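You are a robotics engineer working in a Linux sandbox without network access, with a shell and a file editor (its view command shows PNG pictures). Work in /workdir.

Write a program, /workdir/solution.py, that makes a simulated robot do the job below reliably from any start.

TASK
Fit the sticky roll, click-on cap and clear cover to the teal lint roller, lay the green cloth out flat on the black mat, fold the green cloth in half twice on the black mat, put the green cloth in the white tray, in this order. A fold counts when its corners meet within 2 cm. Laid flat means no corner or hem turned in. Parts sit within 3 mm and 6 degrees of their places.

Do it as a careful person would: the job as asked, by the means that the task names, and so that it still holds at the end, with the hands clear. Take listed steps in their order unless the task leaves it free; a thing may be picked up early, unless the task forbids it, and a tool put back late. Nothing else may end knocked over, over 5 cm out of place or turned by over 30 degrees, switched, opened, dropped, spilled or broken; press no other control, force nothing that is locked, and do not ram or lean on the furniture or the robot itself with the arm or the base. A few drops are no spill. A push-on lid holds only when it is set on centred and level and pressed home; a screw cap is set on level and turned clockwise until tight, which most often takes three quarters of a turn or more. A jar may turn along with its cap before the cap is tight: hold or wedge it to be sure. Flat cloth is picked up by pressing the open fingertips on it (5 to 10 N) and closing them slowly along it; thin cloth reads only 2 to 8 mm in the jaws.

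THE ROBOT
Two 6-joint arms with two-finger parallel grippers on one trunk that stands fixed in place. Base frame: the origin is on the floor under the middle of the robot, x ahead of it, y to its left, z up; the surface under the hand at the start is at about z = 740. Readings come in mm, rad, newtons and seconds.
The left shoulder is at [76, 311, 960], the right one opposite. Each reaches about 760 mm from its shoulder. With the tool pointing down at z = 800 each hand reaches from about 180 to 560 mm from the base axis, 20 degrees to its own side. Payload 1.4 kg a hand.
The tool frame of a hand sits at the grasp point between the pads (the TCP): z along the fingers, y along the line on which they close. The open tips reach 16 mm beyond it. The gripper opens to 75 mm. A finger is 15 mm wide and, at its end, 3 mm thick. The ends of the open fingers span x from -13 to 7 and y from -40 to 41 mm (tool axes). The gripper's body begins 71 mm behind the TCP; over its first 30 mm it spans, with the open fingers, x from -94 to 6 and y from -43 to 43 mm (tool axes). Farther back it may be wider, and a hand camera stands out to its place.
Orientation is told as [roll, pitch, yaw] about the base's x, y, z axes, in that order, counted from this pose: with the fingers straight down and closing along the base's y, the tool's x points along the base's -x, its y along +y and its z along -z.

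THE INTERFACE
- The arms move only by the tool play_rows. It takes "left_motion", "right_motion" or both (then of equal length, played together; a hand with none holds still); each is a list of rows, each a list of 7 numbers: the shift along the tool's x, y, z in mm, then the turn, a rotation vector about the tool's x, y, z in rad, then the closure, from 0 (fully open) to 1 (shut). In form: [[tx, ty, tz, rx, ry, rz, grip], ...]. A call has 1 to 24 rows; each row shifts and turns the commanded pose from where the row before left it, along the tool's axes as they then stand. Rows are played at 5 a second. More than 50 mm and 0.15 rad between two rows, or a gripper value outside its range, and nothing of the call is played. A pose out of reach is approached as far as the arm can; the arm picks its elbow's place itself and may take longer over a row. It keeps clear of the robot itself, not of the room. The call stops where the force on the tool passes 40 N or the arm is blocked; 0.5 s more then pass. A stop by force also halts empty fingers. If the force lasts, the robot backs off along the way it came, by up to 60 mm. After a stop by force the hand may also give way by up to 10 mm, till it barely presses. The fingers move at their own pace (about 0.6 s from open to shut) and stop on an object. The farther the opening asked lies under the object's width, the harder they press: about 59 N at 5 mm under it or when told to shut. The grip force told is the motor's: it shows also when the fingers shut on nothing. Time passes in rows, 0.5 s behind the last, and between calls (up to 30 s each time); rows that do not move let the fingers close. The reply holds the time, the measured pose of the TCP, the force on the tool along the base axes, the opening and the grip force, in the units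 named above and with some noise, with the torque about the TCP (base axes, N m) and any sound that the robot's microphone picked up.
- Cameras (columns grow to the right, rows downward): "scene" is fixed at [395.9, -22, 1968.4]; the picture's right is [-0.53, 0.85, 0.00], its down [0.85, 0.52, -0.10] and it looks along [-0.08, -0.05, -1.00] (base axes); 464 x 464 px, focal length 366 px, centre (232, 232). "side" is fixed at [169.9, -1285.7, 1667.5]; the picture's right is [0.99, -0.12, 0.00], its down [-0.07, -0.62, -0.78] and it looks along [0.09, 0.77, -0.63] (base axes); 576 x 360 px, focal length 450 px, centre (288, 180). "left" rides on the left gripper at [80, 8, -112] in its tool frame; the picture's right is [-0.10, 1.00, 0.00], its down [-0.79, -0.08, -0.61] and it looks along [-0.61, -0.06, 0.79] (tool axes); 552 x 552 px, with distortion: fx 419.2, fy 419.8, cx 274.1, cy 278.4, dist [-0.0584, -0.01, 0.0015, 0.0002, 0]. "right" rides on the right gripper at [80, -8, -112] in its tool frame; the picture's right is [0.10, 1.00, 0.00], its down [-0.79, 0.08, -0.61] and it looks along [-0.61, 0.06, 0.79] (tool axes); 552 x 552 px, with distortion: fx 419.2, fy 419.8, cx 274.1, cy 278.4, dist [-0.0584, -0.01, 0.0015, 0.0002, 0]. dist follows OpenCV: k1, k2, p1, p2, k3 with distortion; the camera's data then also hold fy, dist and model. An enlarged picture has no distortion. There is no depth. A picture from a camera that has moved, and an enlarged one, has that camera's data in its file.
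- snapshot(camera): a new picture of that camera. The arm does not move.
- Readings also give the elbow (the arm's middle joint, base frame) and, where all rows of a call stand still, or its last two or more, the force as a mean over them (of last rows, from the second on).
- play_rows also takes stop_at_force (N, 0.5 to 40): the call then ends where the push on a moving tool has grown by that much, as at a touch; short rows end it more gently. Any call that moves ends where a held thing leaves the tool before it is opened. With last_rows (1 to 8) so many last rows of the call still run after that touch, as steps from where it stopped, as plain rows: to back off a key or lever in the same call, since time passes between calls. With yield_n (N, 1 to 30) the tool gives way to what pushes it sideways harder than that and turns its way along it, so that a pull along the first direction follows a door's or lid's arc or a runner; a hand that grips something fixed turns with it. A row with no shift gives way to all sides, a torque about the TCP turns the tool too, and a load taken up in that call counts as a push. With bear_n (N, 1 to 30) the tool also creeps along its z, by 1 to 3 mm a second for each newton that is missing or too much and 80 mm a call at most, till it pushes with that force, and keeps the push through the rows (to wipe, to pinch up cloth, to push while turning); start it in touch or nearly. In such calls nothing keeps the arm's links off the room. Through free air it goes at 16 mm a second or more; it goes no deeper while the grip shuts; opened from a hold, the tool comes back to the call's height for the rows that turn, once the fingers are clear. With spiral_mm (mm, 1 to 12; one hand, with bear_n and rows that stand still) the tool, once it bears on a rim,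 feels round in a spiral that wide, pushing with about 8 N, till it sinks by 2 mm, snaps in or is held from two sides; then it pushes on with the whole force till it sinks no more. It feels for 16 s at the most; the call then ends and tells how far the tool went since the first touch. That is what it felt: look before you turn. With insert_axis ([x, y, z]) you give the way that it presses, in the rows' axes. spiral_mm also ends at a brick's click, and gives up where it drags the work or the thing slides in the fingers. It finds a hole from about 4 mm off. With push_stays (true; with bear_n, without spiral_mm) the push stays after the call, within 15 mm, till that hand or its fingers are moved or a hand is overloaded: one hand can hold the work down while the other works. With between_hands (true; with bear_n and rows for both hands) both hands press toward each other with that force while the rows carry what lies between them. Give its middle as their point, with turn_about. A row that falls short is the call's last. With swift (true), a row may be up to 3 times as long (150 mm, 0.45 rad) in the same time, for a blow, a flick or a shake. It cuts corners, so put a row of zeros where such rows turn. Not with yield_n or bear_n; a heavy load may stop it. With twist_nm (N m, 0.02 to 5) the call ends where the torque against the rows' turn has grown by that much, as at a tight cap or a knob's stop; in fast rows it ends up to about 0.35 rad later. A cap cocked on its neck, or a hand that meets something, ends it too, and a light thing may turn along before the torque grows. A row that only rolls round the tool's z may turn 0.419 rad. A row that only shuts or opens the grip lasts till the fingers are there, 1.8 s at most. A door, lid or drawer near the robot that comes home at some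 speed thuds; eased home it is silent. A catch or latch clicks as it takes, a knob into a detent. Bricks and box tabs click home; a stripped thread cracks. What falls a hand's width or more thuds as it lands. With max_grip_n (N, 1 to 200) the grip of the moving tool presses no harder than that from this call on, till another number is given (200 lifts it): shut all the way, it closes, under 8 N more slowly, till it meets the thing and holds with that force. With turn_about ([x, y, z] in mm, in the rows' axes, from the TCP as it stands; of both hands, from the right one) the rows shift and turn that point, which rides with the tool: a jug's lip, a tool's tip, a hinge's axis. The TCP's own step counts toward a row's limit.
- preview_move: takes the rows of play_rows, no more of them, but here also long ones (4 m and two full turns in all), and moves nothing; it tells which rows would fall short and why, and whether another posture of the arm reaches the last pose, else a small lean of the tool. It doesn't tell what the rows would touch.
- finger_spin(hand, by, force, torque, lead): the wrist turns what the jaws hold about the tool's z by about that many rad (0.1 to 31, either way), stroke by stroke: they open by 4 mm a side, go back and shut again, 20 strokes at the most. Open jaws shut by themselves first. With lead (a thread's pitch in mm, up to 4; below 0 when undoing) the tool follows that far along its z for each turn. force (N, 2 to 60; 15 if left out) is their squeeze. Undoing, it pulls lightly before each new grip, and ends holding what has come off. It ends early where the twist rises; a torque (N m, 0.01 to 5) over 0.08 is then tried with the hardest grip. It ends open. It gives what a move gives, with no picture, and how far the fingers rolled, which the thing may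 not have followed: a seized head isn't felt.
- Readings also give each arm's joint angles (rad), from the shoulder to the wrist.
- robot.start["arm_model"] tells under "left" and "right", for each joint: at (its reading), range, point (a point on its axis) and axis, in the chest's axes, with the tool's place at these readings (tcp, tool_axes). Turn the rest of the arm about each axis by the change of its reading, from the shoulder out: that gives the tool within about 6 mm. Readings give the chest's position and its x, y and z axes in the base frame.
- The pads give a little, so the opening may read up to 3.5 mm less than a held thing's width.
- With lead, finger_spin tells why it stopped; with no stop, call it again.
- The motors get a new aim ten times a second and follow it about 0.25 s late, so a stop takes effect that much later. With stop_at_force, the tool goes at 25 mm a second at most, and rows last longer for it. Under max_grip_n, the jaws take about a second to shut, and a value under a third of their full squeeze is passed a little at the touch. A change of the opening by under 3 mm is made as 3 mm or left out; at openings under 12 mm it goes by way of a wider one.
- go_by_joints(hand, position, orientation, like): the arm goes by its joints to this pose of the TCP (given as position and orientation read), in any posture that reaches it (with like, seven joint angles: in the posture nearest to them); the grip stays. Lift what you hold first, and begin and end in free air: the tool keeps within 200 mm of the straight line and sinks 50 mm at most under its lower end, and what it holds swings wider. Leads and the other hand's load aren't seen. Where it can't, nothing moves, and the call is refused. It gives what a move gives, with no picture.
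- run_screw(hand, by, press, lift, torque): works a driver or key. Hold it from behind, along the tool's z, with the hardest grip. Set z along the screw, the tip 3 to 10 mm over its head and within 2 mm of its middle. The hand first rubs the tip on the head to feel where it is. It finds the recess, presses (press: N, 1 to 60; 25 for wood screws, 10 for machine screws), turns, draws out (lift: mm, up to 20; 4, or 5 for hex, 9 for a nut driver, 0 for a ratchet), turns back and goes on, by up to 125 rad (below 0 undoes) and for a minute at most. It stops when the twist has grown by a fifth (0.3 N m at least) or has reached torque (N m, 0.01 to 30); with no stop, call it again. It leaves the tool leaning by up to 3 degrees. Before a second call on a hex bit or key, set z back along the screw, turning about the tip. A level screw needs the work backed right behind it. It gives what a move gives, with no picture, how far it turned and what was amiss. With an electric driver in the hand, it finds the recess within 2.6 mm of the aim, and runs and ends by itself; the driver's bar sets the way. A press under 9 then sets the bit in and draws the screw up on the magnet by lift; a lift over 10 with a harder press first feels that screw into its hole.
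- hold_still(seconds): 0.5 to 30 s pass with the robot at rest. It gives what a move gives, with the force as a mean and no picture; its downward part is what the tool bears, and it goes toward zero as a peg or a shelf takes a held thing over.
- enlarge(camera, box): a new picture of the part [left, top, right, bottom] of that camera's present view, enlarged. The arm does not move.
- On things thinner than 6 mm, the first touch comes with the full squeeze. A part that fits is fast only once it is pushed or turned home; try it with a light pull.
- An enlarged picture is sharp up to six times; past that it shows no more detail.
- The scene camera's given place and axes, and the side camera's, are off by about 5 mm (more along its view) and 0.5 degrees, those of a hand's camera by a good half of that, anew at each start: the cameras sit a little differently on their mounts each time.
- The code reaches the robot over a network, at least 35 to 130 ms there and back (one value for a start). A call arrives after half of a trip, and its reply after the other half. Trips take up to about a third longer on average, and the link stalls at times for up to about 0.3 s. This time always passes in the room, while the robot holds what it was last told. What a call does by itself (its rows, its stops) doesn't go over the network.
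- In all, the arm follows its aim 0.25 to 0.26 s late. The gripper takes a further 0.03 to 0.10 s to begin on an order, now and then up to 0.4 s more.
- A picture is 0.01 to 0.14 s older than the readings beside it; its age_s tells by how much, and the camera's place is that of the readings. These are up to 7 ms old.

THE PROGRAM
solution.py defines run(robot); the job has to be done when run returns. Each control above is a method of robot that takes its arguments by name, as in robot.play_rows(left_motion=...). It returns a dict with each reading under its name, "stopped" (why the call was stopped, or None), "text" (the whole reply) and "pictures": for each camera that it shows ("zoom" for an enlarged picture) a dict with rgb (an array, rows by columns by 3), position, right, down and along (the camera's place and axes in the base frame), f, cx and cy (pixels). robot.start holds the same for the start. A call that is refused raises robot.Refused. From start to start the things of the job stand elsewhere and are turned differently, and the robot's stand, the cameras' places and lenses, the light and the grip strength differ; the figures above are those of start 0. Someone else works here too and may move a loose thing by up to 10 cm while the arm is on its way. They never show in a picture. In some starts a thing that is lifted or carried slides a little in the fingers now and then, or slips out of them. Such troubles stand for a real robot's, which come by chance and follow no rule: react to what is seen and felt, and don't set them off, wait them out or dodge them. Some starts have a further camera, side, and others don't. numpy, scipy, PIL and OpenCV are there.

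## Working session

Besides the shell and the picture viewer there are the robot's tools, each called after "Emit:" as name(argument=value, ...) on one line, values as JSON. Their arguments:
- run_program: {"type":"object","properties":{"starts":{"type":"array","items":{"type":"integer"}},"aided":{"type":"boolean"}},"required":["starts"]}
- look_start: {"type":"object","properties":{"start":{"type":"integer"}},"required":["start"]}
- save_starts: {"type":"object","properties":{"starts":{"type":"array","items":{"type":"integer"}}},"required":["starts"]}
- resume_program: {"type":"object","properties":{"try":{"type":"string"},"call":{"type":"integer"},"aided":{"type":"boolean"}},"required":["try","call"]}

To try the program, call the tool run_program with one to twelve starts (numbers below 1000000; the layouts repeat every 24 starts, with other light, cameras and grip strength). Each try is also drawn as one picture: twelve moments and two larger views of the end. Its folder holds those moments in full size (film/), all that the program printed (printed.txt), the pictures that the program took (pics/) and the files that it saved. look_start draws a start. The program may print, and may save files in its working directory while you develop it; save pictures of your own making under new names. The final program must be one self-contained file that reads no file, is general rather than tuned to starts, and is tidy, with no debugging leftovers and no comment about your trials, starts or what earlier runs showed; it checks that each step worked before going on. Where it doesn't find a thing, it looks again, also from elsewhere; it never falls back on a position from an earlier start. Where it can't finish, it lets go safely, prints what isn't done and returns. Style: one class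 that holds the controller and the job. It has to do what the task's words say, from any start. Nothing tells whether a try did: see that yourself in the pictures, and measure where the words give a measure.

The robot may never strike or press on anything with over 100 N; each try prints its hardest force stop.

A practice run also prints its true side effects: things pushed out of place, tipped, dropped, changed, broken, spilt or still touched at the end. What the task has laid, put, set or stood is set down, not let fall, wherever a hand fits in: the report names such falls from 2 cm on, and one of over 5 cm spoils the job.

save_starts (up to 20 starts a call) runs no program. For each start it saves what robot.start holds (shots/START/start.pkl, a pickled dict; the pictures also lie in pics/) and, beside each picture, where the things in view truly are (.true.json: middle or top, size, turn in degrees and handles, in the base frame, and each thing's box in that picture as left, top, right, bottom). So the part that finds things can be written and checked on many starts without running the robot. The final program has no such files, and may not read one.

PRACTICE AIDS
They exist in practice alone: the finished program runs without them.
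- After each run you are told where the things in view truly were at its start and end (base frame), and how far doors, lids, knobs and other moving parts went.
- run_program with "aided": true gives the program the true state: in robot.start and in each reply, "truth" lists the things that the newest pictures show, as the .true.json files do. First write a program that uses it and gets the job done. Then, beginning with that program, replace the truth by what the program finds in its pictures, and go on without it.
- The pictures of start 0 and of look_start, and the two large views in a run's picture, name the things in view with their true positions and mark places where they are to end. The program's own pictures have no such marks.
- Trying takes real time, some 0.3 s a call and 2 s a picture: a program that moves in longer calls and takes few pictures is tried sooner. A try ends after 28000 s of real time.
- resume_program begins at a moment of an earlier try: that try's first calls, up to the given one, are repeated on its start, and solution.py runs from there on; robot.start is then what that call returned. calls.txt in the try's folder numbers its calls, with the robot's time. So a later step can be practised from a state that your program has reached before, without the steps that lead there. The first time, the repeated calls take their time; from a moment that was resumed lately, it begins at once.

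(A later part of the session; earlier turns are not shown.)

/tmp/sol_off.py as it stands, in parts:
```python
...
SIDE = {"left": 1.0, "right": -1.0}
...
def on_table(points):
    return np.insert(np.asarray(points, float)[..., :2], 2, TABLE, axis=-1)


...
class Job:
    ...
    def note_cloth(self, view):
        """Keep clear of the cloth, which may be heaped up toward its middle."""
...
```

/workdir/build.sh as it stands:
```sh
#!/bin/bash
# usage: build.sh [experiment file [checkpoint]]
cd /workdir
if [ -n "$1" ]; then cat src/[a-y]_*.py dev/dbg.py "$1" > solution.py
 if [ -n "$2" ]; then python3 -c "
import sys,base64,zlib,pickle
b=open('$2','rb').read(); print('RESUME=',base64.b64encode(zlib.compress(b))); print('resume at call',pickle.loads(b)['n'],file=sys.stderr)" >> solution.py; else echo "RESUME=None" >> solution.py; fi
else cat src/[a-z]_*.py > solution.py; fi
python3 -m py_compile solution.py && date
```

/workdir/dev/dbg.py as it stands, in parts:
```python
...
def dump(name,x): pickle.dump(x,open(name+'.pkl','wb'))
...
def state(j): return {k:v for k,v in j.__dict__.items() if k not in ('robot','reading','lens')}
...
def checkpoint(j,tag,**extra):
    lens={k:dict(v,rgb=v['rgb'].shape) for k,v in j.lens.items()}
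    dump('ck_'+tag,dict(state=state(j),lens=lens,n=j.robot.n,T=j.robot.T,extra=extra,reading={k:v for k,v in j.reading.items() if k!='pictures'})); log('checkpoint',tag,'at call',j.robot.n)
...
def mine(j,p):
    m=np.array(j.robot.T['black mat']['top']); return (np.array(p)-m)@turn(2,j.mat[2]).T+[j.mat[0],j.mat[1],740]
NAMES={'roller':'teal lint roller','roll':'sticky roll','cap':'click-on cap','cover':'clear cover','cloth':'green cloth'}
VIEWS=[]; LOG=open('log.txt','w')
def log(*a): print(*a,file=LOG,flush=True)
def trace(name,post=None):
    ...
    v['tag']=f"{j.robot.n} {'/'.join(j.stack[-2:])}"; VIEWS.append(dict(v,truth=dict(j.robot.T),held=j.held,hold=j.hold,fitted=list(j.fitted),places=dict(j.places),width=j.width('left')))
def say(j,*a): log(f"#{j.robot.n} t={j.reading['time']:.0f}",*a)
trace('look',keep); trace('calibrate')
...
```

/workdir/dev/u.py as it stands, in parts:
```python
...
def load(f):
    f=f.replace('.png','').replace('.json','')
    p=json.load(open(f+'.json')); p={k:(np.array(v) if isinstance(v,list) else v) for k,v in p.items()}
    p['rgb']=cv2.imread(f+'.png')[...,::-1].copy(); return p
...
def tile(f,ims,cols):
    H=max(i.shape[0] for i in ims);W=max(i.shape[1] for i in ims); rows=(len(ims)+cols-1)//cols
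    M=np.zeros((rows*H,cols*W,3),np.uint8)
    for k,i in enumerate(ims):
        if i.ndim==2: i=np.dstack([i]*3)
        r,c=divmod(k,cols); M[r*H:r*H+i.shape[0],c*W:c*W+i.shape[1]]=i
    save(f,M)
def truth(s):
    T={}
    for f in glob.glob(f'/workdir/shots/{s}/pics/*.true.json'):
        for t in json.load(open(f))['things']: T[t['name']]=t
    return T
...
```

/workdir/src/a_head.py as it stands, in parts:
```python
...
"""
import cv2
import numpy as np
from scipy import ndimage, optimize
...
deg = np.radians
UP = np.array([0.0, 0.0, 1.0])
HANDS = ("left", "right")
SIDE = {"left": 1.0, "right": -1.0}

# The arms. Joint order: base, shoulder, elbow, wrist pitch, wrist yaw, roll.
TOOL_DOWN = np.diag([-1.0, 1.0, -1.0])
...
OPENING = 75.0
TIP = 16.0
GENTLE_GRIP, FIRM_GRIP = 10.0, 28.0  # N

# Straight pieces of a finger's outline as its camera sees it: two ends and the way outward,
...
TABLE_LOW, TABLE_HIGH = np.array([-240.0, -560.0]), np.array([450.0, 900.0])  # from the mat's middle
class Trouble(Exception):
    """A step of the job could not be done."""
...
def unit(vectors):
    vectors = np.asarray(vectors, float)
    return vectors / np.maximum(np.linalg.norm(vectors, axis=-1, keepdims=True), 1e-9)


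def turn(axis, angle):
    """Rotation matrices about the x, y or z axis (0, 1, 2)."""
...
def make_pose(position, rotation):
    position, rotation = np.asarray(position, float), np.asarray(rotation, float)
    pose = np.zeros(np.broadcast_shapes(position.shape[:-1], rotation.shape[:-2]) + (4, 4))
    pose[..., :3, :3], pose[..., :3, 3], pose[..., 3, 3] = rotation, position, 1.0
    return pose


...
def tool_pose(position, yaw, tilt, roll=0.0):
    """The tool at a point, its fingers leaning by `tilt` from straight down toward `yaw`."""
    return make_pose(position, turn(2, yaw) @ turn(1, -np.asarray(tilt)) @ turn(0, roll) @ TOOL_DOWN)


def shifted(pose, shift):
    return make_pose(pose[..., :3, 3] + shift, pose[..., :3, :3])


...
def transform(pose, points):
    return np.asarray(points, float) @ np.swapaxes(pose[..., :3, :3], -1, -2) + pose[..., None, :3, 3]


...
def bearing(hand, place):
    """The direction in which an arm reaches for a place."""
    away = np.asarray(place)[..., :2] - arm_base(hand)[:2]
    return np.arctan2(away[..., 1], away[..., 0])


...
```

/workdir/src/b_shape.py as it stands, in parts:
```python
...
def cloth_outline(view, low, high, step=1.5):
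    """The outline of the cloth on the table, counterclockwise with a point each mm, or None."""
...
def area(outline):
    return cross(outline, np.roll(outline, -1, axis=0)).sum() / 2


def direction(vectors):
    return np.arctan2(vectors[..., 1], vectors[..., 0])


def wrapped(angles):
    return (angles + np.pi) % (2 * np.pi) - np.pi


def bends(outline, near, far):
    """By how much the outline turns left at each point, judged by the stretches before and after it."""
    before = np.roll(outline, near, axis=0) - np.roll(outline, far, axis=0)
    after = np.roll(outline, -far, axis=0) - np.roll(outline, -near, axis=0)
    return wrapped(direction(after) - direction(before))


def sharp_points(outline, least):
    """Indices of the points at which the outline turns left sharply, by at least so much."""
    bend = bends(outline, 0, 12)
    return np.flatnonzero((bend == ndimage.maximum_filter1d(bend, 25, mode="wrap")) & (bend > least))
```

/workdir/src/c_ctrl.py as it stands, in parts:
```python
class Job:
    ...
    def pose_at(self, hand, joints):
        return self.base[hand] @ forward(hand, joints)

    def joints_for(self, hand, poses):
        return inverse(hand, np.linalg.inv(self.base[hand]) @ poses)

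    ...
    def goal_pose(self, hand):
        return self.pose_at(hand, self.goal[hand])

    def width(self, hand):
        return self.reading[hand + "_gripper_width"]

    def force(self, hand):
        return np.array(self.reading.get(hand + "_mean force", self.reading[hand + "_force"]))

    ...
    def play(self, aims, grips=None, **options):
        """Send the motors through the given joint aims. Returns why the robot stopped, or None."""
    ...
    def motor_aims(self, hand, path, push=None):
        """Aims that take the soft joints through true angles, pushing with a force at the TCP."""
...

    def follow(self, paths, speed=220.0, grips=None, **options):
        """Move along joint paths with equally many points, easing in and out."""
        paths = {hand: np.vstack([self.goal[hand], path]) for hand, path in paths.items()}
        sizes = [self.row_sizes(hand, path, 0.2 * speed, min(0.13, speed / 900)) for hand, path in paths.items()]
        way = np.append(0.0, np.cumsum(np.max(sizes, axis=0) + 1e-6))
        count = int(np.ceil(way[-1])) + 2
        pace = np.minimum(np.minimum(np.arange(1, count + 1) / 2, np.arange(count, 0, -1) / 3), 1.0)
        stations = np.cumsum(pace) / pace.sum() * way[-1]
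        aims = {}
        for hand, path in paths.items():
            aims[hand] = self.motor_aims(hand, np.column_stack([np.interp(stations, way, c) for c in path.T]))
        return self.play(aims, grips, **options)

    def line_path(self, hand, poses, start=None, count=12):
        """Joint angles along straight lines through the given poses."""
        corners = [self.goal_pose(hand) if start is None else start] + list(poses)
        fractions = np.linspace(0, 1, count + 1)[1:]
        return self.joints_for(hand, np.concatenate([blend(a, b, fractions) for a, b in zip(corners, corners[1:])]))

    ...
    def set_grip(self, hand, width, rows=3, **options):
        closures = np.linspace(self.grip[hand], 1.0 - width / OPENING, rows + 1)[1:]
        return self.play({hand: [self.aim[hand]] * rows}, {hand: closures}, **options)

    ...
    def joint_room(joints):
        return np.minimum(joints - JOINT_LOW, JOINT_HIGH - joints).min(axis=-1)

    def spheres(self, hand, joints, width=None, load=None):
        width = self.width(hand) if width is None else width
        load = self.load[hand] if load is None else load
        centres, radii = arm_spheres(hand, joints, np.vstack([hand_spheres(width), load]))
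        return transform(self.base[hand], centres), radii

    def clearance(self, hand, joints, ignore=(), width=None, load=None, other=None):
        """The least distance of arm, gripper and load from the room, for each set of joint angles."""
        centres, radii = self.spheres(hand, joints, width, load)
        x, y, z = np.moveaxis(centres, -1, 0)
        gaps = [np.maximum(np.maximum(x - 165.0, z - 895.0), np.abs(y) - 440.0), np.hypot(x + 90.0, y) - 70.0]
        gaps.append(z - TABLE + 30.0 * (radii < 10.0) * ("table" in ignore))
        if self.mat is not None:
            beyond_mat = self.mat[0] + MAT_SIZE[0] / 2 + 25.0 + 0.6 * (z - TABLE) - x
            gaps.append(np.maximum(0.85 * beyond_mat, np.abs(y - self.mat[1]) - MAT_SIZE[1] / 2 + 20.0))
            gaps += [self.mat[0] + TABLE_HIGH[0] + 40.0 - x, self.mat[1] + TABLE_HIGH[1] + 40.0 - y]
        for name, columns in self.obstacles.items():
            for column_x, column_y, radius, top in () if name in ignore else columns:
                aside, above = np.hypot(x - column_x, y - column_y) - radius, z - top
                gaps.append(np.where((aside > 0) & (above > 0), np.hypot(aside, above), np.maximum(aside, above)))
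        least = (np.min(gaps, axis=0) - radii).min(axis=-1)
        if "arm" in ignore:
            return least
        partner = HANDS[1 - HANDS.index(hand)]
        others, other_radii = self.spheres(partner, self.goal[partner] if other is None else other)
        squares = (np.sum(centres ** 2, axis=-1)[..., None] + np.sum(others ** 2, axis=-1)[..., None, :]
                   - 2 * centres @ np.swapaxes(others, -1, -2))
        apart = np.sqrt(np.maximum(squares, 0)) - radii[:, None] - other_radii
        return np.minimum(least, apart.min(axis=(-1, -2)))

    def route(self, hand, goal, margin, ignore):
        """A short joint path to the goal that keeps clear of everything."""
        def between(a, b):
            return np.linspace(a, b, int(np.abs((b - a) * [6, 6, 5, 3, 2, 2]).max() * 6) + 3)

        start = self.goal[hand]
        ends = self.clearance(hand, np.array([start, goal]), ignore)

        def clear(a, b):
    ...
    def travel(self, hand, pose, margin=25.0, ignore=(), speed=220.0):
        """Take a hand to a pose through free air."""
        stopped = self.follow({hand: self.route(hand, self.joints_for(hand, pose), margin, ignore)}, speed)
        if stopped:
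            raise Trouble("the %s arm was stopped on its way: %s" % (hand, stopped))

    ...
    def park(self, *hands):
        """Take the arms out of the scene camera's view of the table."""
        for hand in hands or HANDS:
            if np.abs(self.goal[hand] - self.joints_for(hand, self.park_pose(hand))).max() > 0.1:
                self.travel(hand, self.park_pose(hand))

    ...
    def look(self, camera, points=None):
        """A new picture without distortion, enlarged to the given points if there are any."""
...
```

View /workdir/dev/t.png

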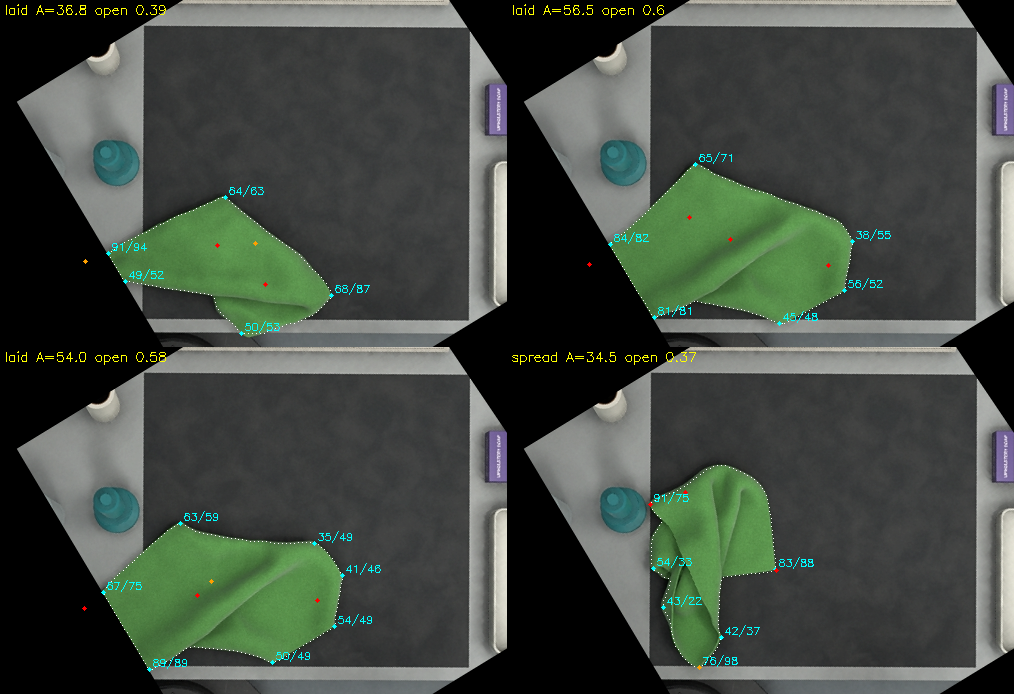

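```bash
cd /workdir && cat >> src/b_shape.py <<'E'


def straight_run(outline, index, sense):
    """How far the outline goes on from a corner, forward (1) or backward (-1), till it bends off."""
    points = outline[(index + sense * np.arange(430)) % len(outline)]
    headings = direction(points[12:] - points[:-12])
    for length in range(20, 400):
        if (abs(wrapped(headings[length] - headings[length - 14])) > deg(25)
                or abs(wrapped(headings[length] - direction(points[40] - points[4]))) > deg(35)):
            return length + 4
    return 400


def squareness(outline):
    """How much each point of the outline looks like a corner of the cloth lying flat, from 0 to 1."""
    close, wide = bends(outline, 3, 15) - deg(88), bends(outline, 4, 45) - deg(90)
    return np.exp(-(close / deg(25)) ** 2 - (wide / deg(30)) ** 2)


def inside(outline, index, depth):
    """The point that lies so far inside the outline at a corner or on an edge."""
    before, here, after = outline[(index + np.array([-35, 0, 35])) % len(outline)]
    tangents = unit([here - before, after - here])
    normals = tangents[:, ::-1] * [-1, 1]
    return here + depth * normals.sum(axis=0) / max(1.0 + normals[0] @ normals[1], 0.6)


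def tip_pose(tips, rotation):
    """The tool with the middle between its fingertips at a point."""
    return make_pose(tips - rotation @ [1.5, 0.0, TIP], rotation)
E
cat > src/e_cloth.py <<'E'

    # ------------------------------------------------------------ handling the cloth

    def see_cloth(self):
        """The outline of the cloth, seen with the arms out of the way."""
        self.park()
        low, high = self.mat[:2] + TABLE_LOW, self.mat[:2] + TABLE_HIGH
        outline = cloth_outline(self.look("scene"), low, high)
        if outline is None:
            raise Trouble("the cloth is not to be seen")
        view = self.look("scene", on_table(np.vstack([outline + shift for shift in (-30.0, 30.0, [-30, 30], [30, -30])])))
        self.note_cloth(view)
        closer = cloth_outline(view, low, high)
        return outline if closer is None else closer

    def least_tilt(self, hand, tip, yaws, least):
        """For each yaw the least tilt at which the fingertips get to a point."""
        tilts = np.arange(least, deg(46), deg(4))
        rotations = tool_pose(np.zeros(3), yaws[:, None], tilts)[..., :3, :3]
        room = self.joint_room(self.joints_for(hand, tip_pose(tip, rotations)))
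        return tilts[np.minimum(room, 0.12).argmax(axis=1)]

    def carry_path(self, hand, tips, yaws, tilts):
        """Joint angles that take the fingertips through points, leaning outward where the reach needs it."""
        out = bearing(hand, tips)
        upright = turn(2, -out) @ tool_pose(np.zeros(3), yaws, tilts)[..., :3, :3]

        def joints(leans):
            return self.joints_for(hand, tip_pose(tips, turn(2, out) @ turn(1, -leans) @ upright))

        leans = deg(np.arange(0, 76, 4))
        needed = leans[np.minimum(self.joint_room(joints(leans[:, None])), 0.08).argmax(axis=0)]
        needed[1:-1] = ndimage.uniform_filter1d(ndimage.maximum_filter1d(needed, 3), 3)[1:-1]
        return joints(needed)

    def carry_options(self, hand, tips, twists, yaws, costs):
        """Ways to pinch at the first of these points and to carry along them, as (cost, joint path), best first."""
        options = []
        way = np.append(0.0, np.cumsum(np.linalg.norm(np.diff(tips, axis=0), axis=1)))
        for least in deg([8, 28]):
            ends = [self.least_tilt(hand, tips[i], yaws + twists[i], least) for i in (0, -1)]
            for yaw, cost, first, last in zip(yaws, costs, *ends):
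                path = self.carry_path(hand, tips, yaw + twists, first + (last - first) * way / way[-1])
                level = abs(self.pose_at(hand, path[0])[2, 1]) < 0.02
                if level and self.joint_room(path).min() > 0.02 and np.abs(np.diff(path, axis=0)).max() < 0.8:
                    gap = self.clearance(hand, path, ("table", "cloth", "arm"), PINCH).min()
                    if gap > 10.0:
                        options.append((cost + 0.5 * (first + last) + max(0.0, 25.0 - gap) / 30.0, path))
        return sorted(options, key=lambda option: option[0])

    def plan_carry(self, tips, twists, yaws, costs):
        """The best joint paths for one hand or both, with their cost, or None."""
        options = [self.carry_options(hand, tips[hand], twists, yaws[hand], costs[hand])[:12] for hand in tips]
        for pair in sorted(itertools.product(*options), key=lambda pair: sum(cost for cost, _ in pair)):
            paths = {hand: path for hand, (_, path) in zip(tips, pair)}
            if len(paths) == 1 or self.arms_apart("left", paths["left"], paths["right"], PINCH).min() > 22.0:
                return sum(cost for cost, _ in pair), paths
        return None

    def pinch(self, paths, opening=PINCH, force=7.0):
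        """Press the open fingertips on the cloth and close them slowly."""
        poses = {hand: self.pose_at(hand, path[0]) for hand, path in paths.items()}
        for hand, pose in poses.items():
            self.set_grip(hand, opening, rows=2, max_grip_n=200)
            self.travel(hand, shifted(pose, 45.0 * UP), margin=20.0)
        if self.follow({hand: self.line_path(hand, [pose]) for hand, pose in poses.items()}, 70.0):
            raise Trouble("a hand met something on its way to the cloth")
        pushes = -force * np.outer([0.5] + [1.0] * 11, UP)
        closures = np.append([self.grip[hand]] * 2, np.linspace(self.grip[hand], 1.0, 10))
        self.play({hand: self.motor_aims(hand, np.tile(self.goal[hand], (12, 1)), pushes) for hand in paths},
                  {hand: closures for hand in paths})

    def release(self, hands, opening=PINCH):
        """Open the fingers slowly and lift them off the cloth."""
        self.play({hand: [self.aim[hand]] * 6 for hand in hands},
                  {hand: np.linspace(self.grip[hand], 1.0 - opening / OPENING, 7)[1:] for hand in hands})
        self.follow({hand: self.line_path(hand, [shifted(self.goal_pose(hand), 55.0 * UP)]) for hand in hands}, 100.0)
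E
python3 - <<'E'
import re
p='/workdir/src/a_head.py'; s=open(p).read()
s=s.replace('import cv2\n','import itertools\n\nimport cv2\n').replace("TIP = 16.0\n","TIP = 16.0\nPINCH = 40.0  # the opening from which cloth is pinched\n"); open(p,'w').write(s)
p='/workdir/src/c_ctrl.py'; s=open(p).read()
old=s[s.index('        if "arm" in ignore:\n'):s.index('    def route(')]
new='''        if "arm" in ignore:
            return least
        return np.minimum(least, self.arms_apart(hand, joints, self.goal[OTHER[hand]], width, load))

    def arms_apart(self, hand, joints, other_joints, width=None, load=None):
        centres, radii = self.spheres(hand, joints, width, load)
        others, other_radii = self.spheres(OTHER[hand], other_joints, width)
        squares = (np.sum(centres ** 2, axis=-1)[..., None] + np.sum(others ** 2, axis=-1)[..., None, :]
                   - 2 * centres @ np.swapaxes(others, -1, -2))
        return np.min(np.sqrt(np.maximum(squares, 0)) - radii[:, None] - other_radii, axis=(-1, -2))

'''
s=s.replace(old,new).replace("load=None, other=None):","load=None):"); open(p,'w').write(s)
p='/workdir/src/a_head.py'; s=open(p).read()
s=s.replace('SIDE = {"left": 1.0, "right": -1.0}\n','SIDE = {"left": 1.0, "right": -1.0}\nOTHER = {"left": "right", "right": "left"}\n'); open(p,'w').write(s)
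E
cat > dev/clk.py <<'E'
def tipof(j,h): return transform(j.pose(h),[[1.5,0,16]])[0]
def cl(j): t=j.robot.T['green cloth']; return f"{mine(j,t['own_corners']).round().astype(int).tolist()} "+str({k:v for k,v in t.items() if k not in ('name','centre','corners','own_corners')})
def side(j,tag,box=[180,20,460,300]):
    if 'side' not in j.lens: return
    r=j.robot.enlarge(camera='side',box=box); VIEWS.append(dict(camera='side',rgb=r['pictures']['zoom']['rgb'],tag=f'{j.robot.n} {tag}')); say(j,tag,cl(j))
trace('see_cloth',lambda j,r: (VIEWS.pop(-2),say(j,'cloth area',round(area(r)),cl(j)),dump('data',dict(state=state(j),v=VIEWS))))
trace('pinch',lambda j,r,p,*a,**k: say(j,'pinched',[(h,j.width(h),tipof(j,h),j.force(h),np.degrees([direction(-j.pose(h)[:3,0]),np.arccos(-j.pose(h)[2,2])])) for h in p]))
def dense(way,n=5):
    way=np.array(way,float); return np.vstack([way[:1]]+[np.linspace(a,b,n+1)[1:] for a,b in zip(way,way[1:])])
def part(P,a,b,n=5): return {h:p[a*n+1:b*n+1] for h,p in P.items()}
def one_hand(j,o,i,inset=18):
    p=inside(o,i,inset); c=o.mean(0); x=max(j.mat[0]-70,400); y=max(j.mat[1]-170,-250)
    W=dense([[*p,742],[*p,770],[*c,900],[*c,1150],[x,y,1150],[x,y+110,1070],[x,y+400,765],[x,y+420,745]])
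    yaws=bearing('left',p)+deg(np.arange(-90,91,15)); tw=np.zeros(len(W))
    cost,P=j.plan_carry({'left':W},tw,{'left':yaws},{'left':np.abs(yaws-bearing('left',p))})
    VIEWS[-1]['marks']=[p]
    j.pinch(P); j.follow(part(P,0,4),220); side(j,'hang'); j.follow(part(P,4,7),160); j.release(P)
def two_hand(j,a,b,side_len=300,shift=0):
    best=None
    for pl,pr in ((a,b),(b,a)):
        d=np.linalg.norm(pl-pr); ang=direction(pl-pr); mid=(pl+pr)/2; yc=np.clip(0,j.mat[1]-75,j.mat[1]+75); xn=max(j.mat[0]-220+40,320)
        rot=wrapped(np.pi/2-ang)
        if abs(rot)>deg(125): continue
        H=740+side_len+25
        W=dense([[*mid,742,0],[*mid,770,0],[(mid[0]+480)/2,(mid[1]+yc)/2,H,rot*.6],[xn+300,yc-shift,H,rot],[xn+215,yc-shift*.7,H-75,rot],[xn+15,yc,765,rot],[xn,yc,745,rot]])
        off=d/2*np.c_[np.cos(ang+W[:,3]),np.sin(ang+W[:,3]),0*W[:,3]]
        tips={'left':W[:,:3]+off,'right':W[:,:3]-off}; rel=deg(np.arange(-90,91,15))
        r=j.plan_carry(tips,W[:,3],{h:rel-rot for h in HANDS},{h:np.abs(rel)*.5 for h in HANDS})
        log('  option',pl,pr,np.degrees(rot),r and r[0])
        if r and (best is None or r[0]+abs(rot)<best[0]): best=r[0]+abs(rot),r[1]
    if best is None: return False
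    P=best[1]; VIEWS[-1]['marks']=[a,b]
    j.pinch(P); j.follow(part(P,0,3),200); side(j,'hang2'); say(j,[(j.width(h),j.force(h)) for h in HANDS]); j.follow(part(P,3,6),150); j.release(P); return True
def proposals(o):
    q=squareness(o); idx=sharp_points(o,deg(50)); out=[]
    for i in idx:
        for sense in (1,-1):
            L=straight_run(o,i,sense); e=(i+sense*L)%len(o); near=[k for k in idx if np.linalg.norm(o[k]-o[e])<15 and q[k]>.4 and L>250]
            if near: out.append((q[i]*q[near[0]]+1,L,inside(o,i,16),inside(o,near[0],16)))
            elif L>135: out.append((q[i]*min(L,300)/300,L,inside(o,i,16),inside(o,i+sense*(min(L,280)-36),16)))
    return sorted(out,key=lambda x:-x[0])
E
cat > dev/e1.py <<'E'
@guarded
def run(j):
    o=j.see_cloth(); i=np.linalg.norm(o-o.mean(0),axis=1).argmax()
    one_hand(j,o,i)
    for rep in range(3):
        o=j.see_cloth(); checkpoint(j,'c%d'%rep); pr=proposals(o); log([(round(p[0],2),p[1]) for p in pr])
        if not any(two_hand(j,p[2],p[3]) for p in pr[:3]): break
    j.see_cloth(); checkpoint(j,'end')
E
cat dev/clk.py dev/e1.py > dev/exp_c.py; ./build.sh dev/exp_c.py runs/018_start0/ck_cover.pkl
```

```text
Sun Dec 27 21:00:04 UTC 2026resume at call 214
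```

Emit:
resume_program(try="018_start0", call=214, aided=true)

```text
start 0: the program ran to its end; ended at 533 s after 65 calls; force stops 0; side effects: none; picture: runs/020_start0/film.png
truly, at the start (base frame, mm): teal lint roller middle [488.0, 79.0, 832.0], turned -100.0 degrees; sticky roll middle [644.0, 99.0, 790.0], turned -118.0 degrees; clear cover middle [478.0, 184.0, 800.0], turned -87.0 degrees; click-on cap middle [652.0, 204.0, 746.0], turned 73.0 degrees; green cloth middle [329.0, 167.0, 762.0], its own corners [[237.0, 199.0, 747.0], [329.0, 122.0, 741.0], [275.0, 91.0, 776.0], [427.0, 289.0, 746.0]], 23% lying open; black mat top [475.0, -205.0, 740.0], turned -90.0 degrees; cloth tray top [385.0, -585.0, 744.0], turned -90.0 degrees
truly, at the end (base frame, mm): teal lint roller middle [447.0, 491.0, 832.0], turned -44.0 degrees; sticky roll middle [446.0, 490.0, 864.0], turned -68.0 degrees; clear cover middle [446.0, 490.0, 874.0], turned -27.0 degrees; click-on cap middle [447.0, 491.0, 921.0], turned 127.0 degrees; green cloth middle [403.0, -128.0, 746.0], its own corners [[485.0, -269.0, 748.0], [344.0, -288.0, 755.0], [345.0, 11.0, 745.0], [489.0, 44.0, 742.0]], 70% lying open; black mat top [475.0, -205.0, 740.0], turned -90.0 degrees; cloth tray top [385.0, -585.0, 744.0], turned -90.0 degrees; white tray middle [385.0, -585.0, 752.0], turned -90.0 degrees
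```

```bash
cd /workdir; cat runs/020_start0/log.txt; python3 dev/cl_view.py 020_start0 3
```

```text
#217 t=325 cloth area 22571 [[234, 200, 747], [325, 122, 741], [271, 92, 776], [424, 289, 746]] {'top_z': 803.0, 'lies_open': 0.23}
  #221 play_rows t=338.8: stopped in row 10 (left hand): the held thing left the tool; the commanded pose is now the measured one
#222 t=340 pinched [('left', 9.5, array([399.7, 275.6, 741.6]), array([-0.3, -0.4,  1.6]), array([-3.3,  7.7]))]
#224 t=345 hang [[434, -195, 884], [360, -263, 742], [443, -278, 883], [421, -246, 1142]] {'top_z': 1157.0, 'lies_open': 0.16}
#230 t=357 cloth area 60565 [[458, 30, 742], [339, -231, 742], [415, 18, 742], [394, 200, 742]] {'top_z': 782.0, 'lies_open': 0.62}
checkpoint c0 at call 230
[(np.float64(0.71), 227), (np.float64(0.42), 224), (np.float64(0.36), 192), (np.float64(0.0), 222)]
  option [390.9 175.3] [493.6  36.8] -36.576827060940055 0.34906585039886595
  #237 play_rows t=384.5: stopped in row 10 (left hand): the held thing left the tool; the commanded pose is now the measured one
#239 t=386 pinched [('left', 8.7, array([392.4, 170.6, 741.5]), array([0.2, 0.2, 2. ]), array([36.9,  7.7])), ('right', 8.0, array([497.4,  36.3, 744.8]), array([-0.2,  0. ,  1.5]), array([36.4, 16.5]))]
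#241 t=390 hang2 [[680, 23, 812], [491, -105, 742], [655, -78, 790], [634, -38, 1071]] {'top_z': 1080.0, 'lies_open': 0.22}
#241 t=390 [(3.0, array([-5. ,  2.2, -3.2])), (0.0, array([-2.4, -1.4, -1.8]))]
#248 t=407 cloth area 31281 [[573, -13, 749], [444, -93, 742], [541, -102, 749], [283, -54, 783]] {'top_z': 783.0, 'lies_open': 0.33}
checkpoint c1 at call 248
[(np.float64(1.14), 327), (np.float64(0.43), 322)]
  option [309.4 -49.1] [ 582.5 -118.7] -75.68897059676755 0.6457718232379019
  option [ 582.5 -118.7] [309.4 -49.1] 104.31102940323245 None
#254 t=430 pinched [('left', 3.0, array([311.6, -54.5, 743.1]), array([0.1, 0.2, 8.7]), array([46.2,  7.9])), ('right', 6.5, array([ 580.8, -118.4,  743.2]), array([-1.2, -0.7,  9.6]), array([75.8, 20.1]))]
#256 t=434 hang2 [[685, -254, 1039], [626, -323, 945], [686, -49, 849], [588, 16, 1071]] {'top_z': 1090.0, 'lies_open': 0.23}
#256 t=434 [(3.0, array([-4.9,  1.7, -2.1])), (6.1, array([ 0.1,  1. , -0.3]))]
#263 t=465 cloth area 73420 [[420, -244, 752], [464, -353, 751], [578, -60, 742], [284, 30, 748]] {'top_z': 764.0, 'lies_open': 0.75}
checkpoint c2 at call 263
[(np.float64(1.91), 312), (np.float64(1.91), 312), (np.float64(1.23), 303), (np.float64(0.99), 302), (np.float64(0.73), 316), (np.float64(0.48), 158), (np.float64(0.4), 167)]
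  option [558.2 -70.9] [ 457.  -334.3] 21.017304384085353 0.4886921905584123
#270 t=499 pinched [('left', 2.7, array([556.5, -84.1, 741.3]), array([ 0.7, -0.5,  9. ]), array([-20.8,  33.5])), ('right', 3.4, array([ 458.4, -327.2,  740. ]), array([ 0.1, -0.3,  9.2]), array([-20.9,   8. ]))]
#272 t=504 hang2 [[532, -258, 783], [632, -270, 1066], [643, 5, 1058], [557, 44, 800]] {'top_z': 1079.0, 'lies_open': 0.24}
#272 t=504 [(1.9, array([-3. ,  1.2, -2.1])), (3.0, array([-3.8, -0.5, -2.2]))]
#279 t=532 cloth area 69576 [[479, -269, 748], [338, -288, 755], [341, 11, 745], [485, 44, 742]] {'top_z': 766.0, 'lies_open': 0.7}
checkpoint end at call 279
```

View /workdir/dev/t.png

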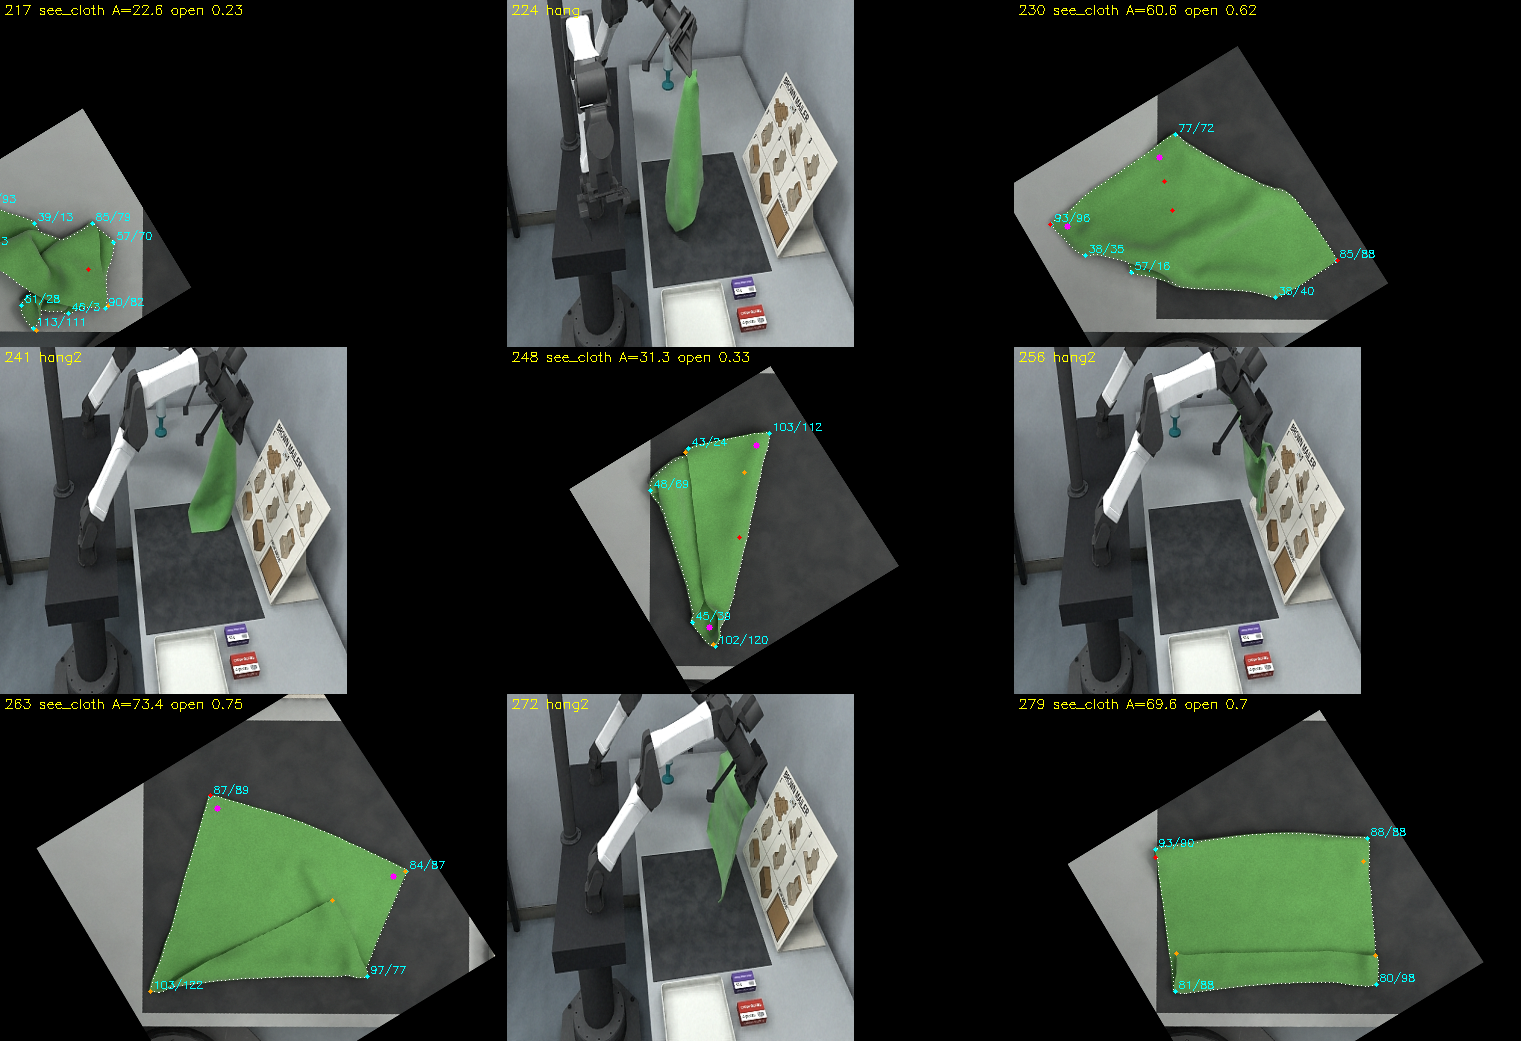

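```bash
cd /workdir && head -3 runs/020_start0/calls.txt; tail -66 runs/020_start0/calls.txt | cut -c1-110 | head -40; python3 - <<'E'
import sys; sys.path.insert(0,'dev')
from off import *
import json
for s in range(24):
    from u import truth
    try: T=truth(s)
    except Exception as e: continue
    if 'black mat' in T: print(s,T['black mat']['top'][:2],{k:v for k,v in T.get('green cloth',{}).items() if k not in('name','corners','own_corners','box','centre')}, pickle.load(open(f'shots/{s}/start.pkl','rb'))['pictures']['scene']['position'])
E
```

```text
1 0.9 s go_by_joints
2 1.7 s go_by_joints
3 5.1 s play_rows
214 322.0 s enlarge
215 324.8 s play_rows
216 324.9 s enlarge
217 325.5 s enlarge
218 327.4 s play_rows
219 333.2 s play_rows
220 335.0 s play_rows
221 338.8 s play_rows
222 339.6 s go_by_joints
223 344.8 s play_rows
224 344.9 s enlarge
225 349.6 s play_rows
226 351.5 s play_rows
227 353.1 s play_rows
228 357.1 s play_rows
229 357.2 s enlarge
230 357.7 s enlarge
231 359.2 s play_rows
232 363.3 s play_rows
233 364.8 s play_rows
234 369.7 s play_rows
235 372.9 s play_rows
236 374.9 s play_rows
237 384.5 s play_rows
238 385.3 s go_by_joints
239 386.2 s go_by_joints
240 390.4 s play_rows
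241 390.5 s enlarge
242 394.7 s play_rows
243 396.7 s play_rows
244 398.3 s play_rows
245 403.6 s play_rows
246 407.3 s play_rows
247 407.4 s enlarge
248 408.0 s enlarge
249 409.7 s play_rows
250 417.8 s play_rows
251 418.8 s play_rows
252 424.2 s play_rows
253 426.1 s play_rows
0 [475.0, -205.0] {'top_z': 803.0, 'lies_open': 0.23} [ 395.9  -22.  1968.4]
1 [475.0, -55.0] {'top_z': 809.0, 'lies_open': 0.23} [ 670.4   96.9 1874.9]
2 [475.0, -105.0] {'top_z': 804.0, 'lies_open': 0.22} [ 559.9  -90.7 1883.6]
3 [475.0, -55.0] {'top_z': 797.0, 'lies_open': 0.23} [ 468.3  -74.7 1895.4]
4 [475.0, -155.0] {'top_z': 800.0, 'lies_open': 0.22} [ 719.8  -74.2 1840.2]
5 [425.0, -205.0] {'top_z': 802.0, 'lies_open': 0.23} [ 457.4 -164.1 1973.6]
6 [475.0, -55.0] {'top_z': 803.0, 'lies_open': 0.22} [ 726.   192.3 1850.6]
7 [425.0, -105.0] {'top_z': 799.0, 'lies_open': 0.22} [ 410.  -431.2 1846.4]
8 [425.0, -205.0] {'top_z': 802.0, 'lies_open': 0.24} [ 371.1 -188.8 1978.4]
9 [525.0, -55.0] {'top_z': 802.0, 'lies_open': 0.24} [ 552.  -177.4 1882.1]
10 [425.0, -105.0] {'top_z': 804.0, 'lies_open': 0.23} [ 572.5 -432.5 1837. ]
11 [425.0, -105.0] {'top_z': 802.0, 'lies_open': 0.22} [ 211.5   40.3 1888.8]
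12 [425.0, -5.0] {'top_z': 819.0, 'lies_open': 0.22} [ 476.3 -371.3 1846.4]
13 [475.0, -55.0] {'top_z': 802.0, 'lies_open': 0.24} [ 417.  -259.4 1902.5]
14 [475.0, -155.0] {'top_z': 815.0, 'lies_open': 0.22} [ 146.7 -350.5 1901.2]
15 [425.0, -105.0] {'top_z': 812.0, 'lies_open': 0.25} [ 204.5 -382.  1855.8]
16 [475.0, -155.0] {'top_z': 797.0, 'lies_open': 0.23} [ 754.3  -38.7 1889.9]
17 [425.0, -105.0] {'top_z': 805.0, 'lies_open': 0.24} [ 443.9 -347.1 1870.9]
18 [475.0, -55.0] {'top_z': 809.0, 'lies_open': 0.22} [ 521.7 -462.4 2207.4]
19 [425.0, -5.0] {'top_z': 804.0, 'lies_open': 0.21} [ 172.7  -56.8 1926.2]
20 [475.0, -105.0] {'top_z': 812.0, 'lies_open': 0.22} [ 713.8 -240.  1834.9]
21 [475.0, -205.0] {'top_z': 799.0, 'lies_open': 0.23} [ 603.3 -324.9 1866.1]
22 [475.0, -5.0] {'top_z': 801.0, 'lies_open': 0.22} [ 287.3 -385.2 1825. ]
23 [525.0, -155.0] {'top_z': 799.0, 'lies_open': 0.23} [ 562.7 -298.9 1935.8]
```

```bash
cd /workdir && python3 - <<'E'
p='/workdir/src/c_ctrl.py'; s=open(p).read()
s=s.replace('''    def follow(self, paths, speed=220.0, grips=None, **options):
        """Move along joint paths with equally many points, easing in and out."""''','''    def follow(self, paths, speed=220.0, ease=2, grips=None, **options):
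        """Move along joint paths with equally many points, easing in and out over some rows."""''')
s=s.replace('''        count = int(np.ceil(way[-1])) + 2
        pace = np.minimum(np.minimum(np.arange(1, count + 1) / 2, np.arange(count, 0, -1) / 3), 1.0)''','''        count = int(np.ceil(way[-1])) + ease
        pace = np.minimum(np.minimum(np.arange(1, count + 1) / ease, np.arange(count, 0, -1) / (ease + 1)), 1.0)''')
open(p,'w').write(s)
p='/workdir/src/e_cloth.py'; s=open(p).read()
old=s[s.index('        pushes = -force'):s.index('    def release')]
new='''        pushes = -force * np.outer([0.5, 1.0], UP)
        self.play({hand: self.motor_aims(hand, np.tile(self.goal[hand], (2, 1)), pushes) for hand in paths})
        self.set_grips(paths, np.append(np.arange(opening - 5.0, 14.0, -5.0), [0.0, 0.0]))

    def set_grips(self, hands, widths):
        self.play({hand: [self.aim[hand]] * len(widths) for hand in hands},
                  {hand: 1.0 - np.asarray(widths) / OPENING for hand in hands})

'''
s=s.replace(old,new)
old=s[s.index('        self.play({hand: [self.aim[hand]] * 6'):s.index('        self.follow({hand: self.line_path(hand, [shifted(self.goal_pose(hand), 55')]
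s=s.replace(old,'        self.set_grips(hands, np.arange(15.0, opening + 1.0, 8.0))\n')
open(p,'w').write(s)
p='/workdir/dev/dbg.py'; s=open(p).read()
s=s.replace('''t={j.reading['time']:.0f}"''','''t={j.reading['time']:.0f} r={time.time()-T0:.0f}"''').replace("VIEWS=[];","VIEWS=[]; T0=time.time();")
open(p,'w').write(s)
p='/workdir/dev/clk.py'; s=open(p).read()
s=s.replace("xn=max(j.mat[0]-220+40,320)","xn=max(j.mat[0]-220+30,300); xb=xn+345")
s=s.replace("H=740+side_len+25","H=740+335")
s=s.replace("[xn+300,yc-shift,H,rot],[xn+215,yc-shift*.7,H-75,rot],[xn+15,yc,765,rot],[xn,yc,745,rot]])","[xb,yc,H,rot],[xb-10,yc,H-40,rot],[xb-70,yc,H-73,rot],[xn+35,yc,757,rot],[xn,yc,745,rot]])")
s=s.replace("j.follow(part(P,0,3),200); side","j.follow(part(P,0,3),170,5); side").replace("j.follow(part(P,3,6),150); j.release(P)","j.follow(part(P,3,7),150,4); say(j,'down',cl(j),[tipof(j,h) for h in P]); j.release(P); say(j,'released')")
s+='''
def box(o):
    c=cv2.boxPoints(cv2.minAreaRect(o.astype(np.float32))); c=c[np.argsort(c[:,0])]; n,f=c[:2],c[2:]
    return n[np.argsort(-n[:,1])],f[np.argsort(-f[:,1])]   # near(left,right), far(left,right)
def snap(o,c): return np.array([np.argmax(o@unit(p-o.mean(0))) for p in c])
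def fold1(j,o,d=14,yaw=0,zrel=750,back=0,tilt_end=None):
    n,f=box(o); ni,fi=snap(o,n),snap(o,f); tips={}
    for k,h in enumerate(HANDS):
        a,b=inside(o,fi[k],d),inside(o,ni[k],d); b=b+unit(a-b)*back; L=np.linalg.norm(a-b)
        tips[h]=dense([[*a,742],[*a,760],[*(a+(b-a)*.3),742+.33*L],[*(a+(b-a)*.55),742+.38*L],[*(a+(b-a)*.85),742+.2*L],[*b,zrel]])
    rel=deg(np.arange(-90,91,15)); r=j.plan_carry(tips,np.zeros(26),{h:rel for h in HANDS},{h:np.abs(rel+SIDE[h]*deg(yaw))*2 for h in HANDS}); P=r[1]
    VIEWS[-1]['marks']=[t[i] for t in tips.values() for i in (0,-1)]
    j.pinch(P); j.follow(part(P,0,5),120,3); side(j,'folded'); say(j,[(tipof(j,h),tips[h][-1]) for h in P]); VIEWS.append(dict(j.look('left'),tag='hold')); VIEWS.pop(-2); j.release(P)
'''
open(p,'w').write(s)
E
cat > dev/e1.py <<'E'
@guarded
def run(j):
    for rep in range(2):
        o=j.see_cloth(); checkpoint(j,'c%d'%rep); pr=proposals(o); log([(round(p[0],2),p[1]) for p in pr])
        if area(o)>93000: break
        if not any(two_hand(j,p[2],p[3]) for p in pr[:3]): break
    else: o=j.see_cloth()
    checkpoint(j,'flat')
    if area(o)>93000:
        fold1(j,o); j.see_cloth(); checkpoint(j,'f1')
E
cat dev/clk.py dev/e1.py > dev/exp_c.py; ./build.sh dev/exp_c.py runs/020_start0/ck_c2.pkl
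```

```text
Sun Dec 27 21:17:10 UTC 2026resume at call 263
```

Emit:
resume_program(try="020_start0", call=263, aided=true)

```text
start 0: the program ran to its end; ended at 572 s after 35 calls; force stops 0; side effects: none; picture: runs/021_start0/film.png
truly, at the start (base frame, mm): teal lint roller middle [488.0, 79.0, 832.0], turned -100.0 degrees; sticky roll middle [644.0, 99.0, 790.0], turned -118.0 degrees; clear cover middle [478.0, 184.0, 800.0], turned -87.0 degrees; click-on cap middle [652.0, 204.0, 746.0], turned 73.0 degrees; green cloth middle [329.0, 167.0, 762.0], its own corners [[237.0, 199.0, 747.0], [329.0, 122.0, 741.0], [275.0, 91.0, 776.0], [427.0, 289.0, 746.0]], 23% lying open; black mat top [475.0, -205.0, 740.0], turned -90.0 degrees; cloth tray top [385.0, -585.0, 744.0], turned -90.0 degrees
truly, at the end (base frame, mm): teal lint roller middle [447.0, 491.0, 832.0], turned -44.0 degrees; clear cover middle [446.0, 490.0, 874.0], turned -27.0 degrees; green cloth middle [418.0, -132.0, 743.0], its own corners [[562.0, -292.0, 742.0], [336.0, -284.0, 766.0], [349.0, 19.0, 747.0], [568.0, 26.0, 744.0]], 84% lying open; black mat top [475.0, -205.0, 740.0], turned -90.0 degrees; cloth tray top [385.0, -585.0, 744.0], turned -90.0 degrees; white tray middle [385.0, -585.0, 752.0], turned -90.0 degrees
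```

```bash
cd /workdir; cat runs/021_start0/log.txt; python3 dev/cl_view.py 021_start0 3
```

```text
#265 t=465 r=300 cloth area 73436 [[420, -244, 752], [464, -353, 751], [578, -60, 742], [284, 30, 748]] {'top_z': 764.0, 'lies_open': 0.75}
checkpoint c0 at call 265
[(np.float64(1.92), 312), (np.float64(1.92), 312), (np.float64(1.22), 303), (np.float64(1.16), 325), (np.float64(0.99), 302), (np.float64(0.73), 317), (np.float64(0.48), 158), (np.float64(0.4), 167)]
  option [558.3 -71. ] [ 456.9 -334.4] 21.049578118014736 1.010595291959866
#273 t=501 r=370 pinched [('left', 4.6, array([555.4, -83.6, 741. ]), array([-0.3, -0. ,  8.6]), array([-20.6,  33.2])), ('right', 2.7, array([ 460.2, -324.1,  740. ]), array([-0. ,  0.2,  8.5]), array([-20.9,   8.2]))]
#275 t=506 r=390 hang2 [[625, -277, 793], [628, -261, 1095], [659, 1, 1079], [638, 36, 802]] {'top_z': 1098.0, 'lies_open': 0.17}
#275 t=506 r=390 [(3.0, array([-5.2,  0.5, -2.5])), (2.7, array([-1.8, -0.4, -0.7]))]
#276 t=511 r=406 down [[551, -280, 742], [304, -265, 774], [320, -5, 743], [533, 38, 744]] {'top_z': 774.0, 'lies_open': 0.84} [array([305.9,  -4.1, 751.2]), array([ 302.3, -265.9,  746.8])]
#278 t=514 r=415 released
#282 t=522 r=425 cloth area 84112 [[551, -280, 742], [314, -278, 774], [318, 19, 745], [533, 38, 744]] {'top_z': 774.0, 'lies_open': 0.85}
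checkpoint c1 at call 282
[(np.float64(1.97), 306), (np.float64(1.97), 306), (np.float64(1.97), 265), (np.float64(1.97), 266), (np.float64(1.93), 259), (np.float64(1.93), 259), (np.float64(1.93), 316), (np.float64(1.93), 313)]
  option [288.6   4.7] [ 296.9 -272.7] -1.7092744678449123 0.9337511498169663
#289 t=549 r=485 pinched [('left', 5.3, array([284.2,   2.9, 742. ]), array([-0.2,  0.1, 10.9]), array([-43.7,   7.6])), ('right', 5.3, array([ 297.5, -266.9,  742.2]), array([-0.2,  0.5, 10.2]), array([-28.3,   7.8]))]
#291 t=555 r=505 hang2 [[683, -275, 823], [661, -285, 1096], [673, 0, 1068], [673, 40, 832]] {'top_z': 1104.0, 'lies_open': 0.14}
#291 t=555 r=505 [(3.0, array([-3.6, -0.1, -1.1])), (4.6, array([-3.9,  1. , -1.3]))]
#292 t=560 r=519 down [[558, -292, 742], [333, -284, 756], [334, 12, 745], [563, 27, 743]] {'top_z': 762.0, 'lies_open': 0.81} [array([309.3,   0. , 749.4]), array([ 305.4, -263.3,  747.5])]
#294 t=563 r=528 released
#298 t=571 r=538 cloth area 83900 [[556, -293, 742], [330, -284, 766], [345, 19, 747], [564, 25, 744]] {'top_z': 766.0, 'lies_open': 0.84}
checkpoint flat at call 298
```

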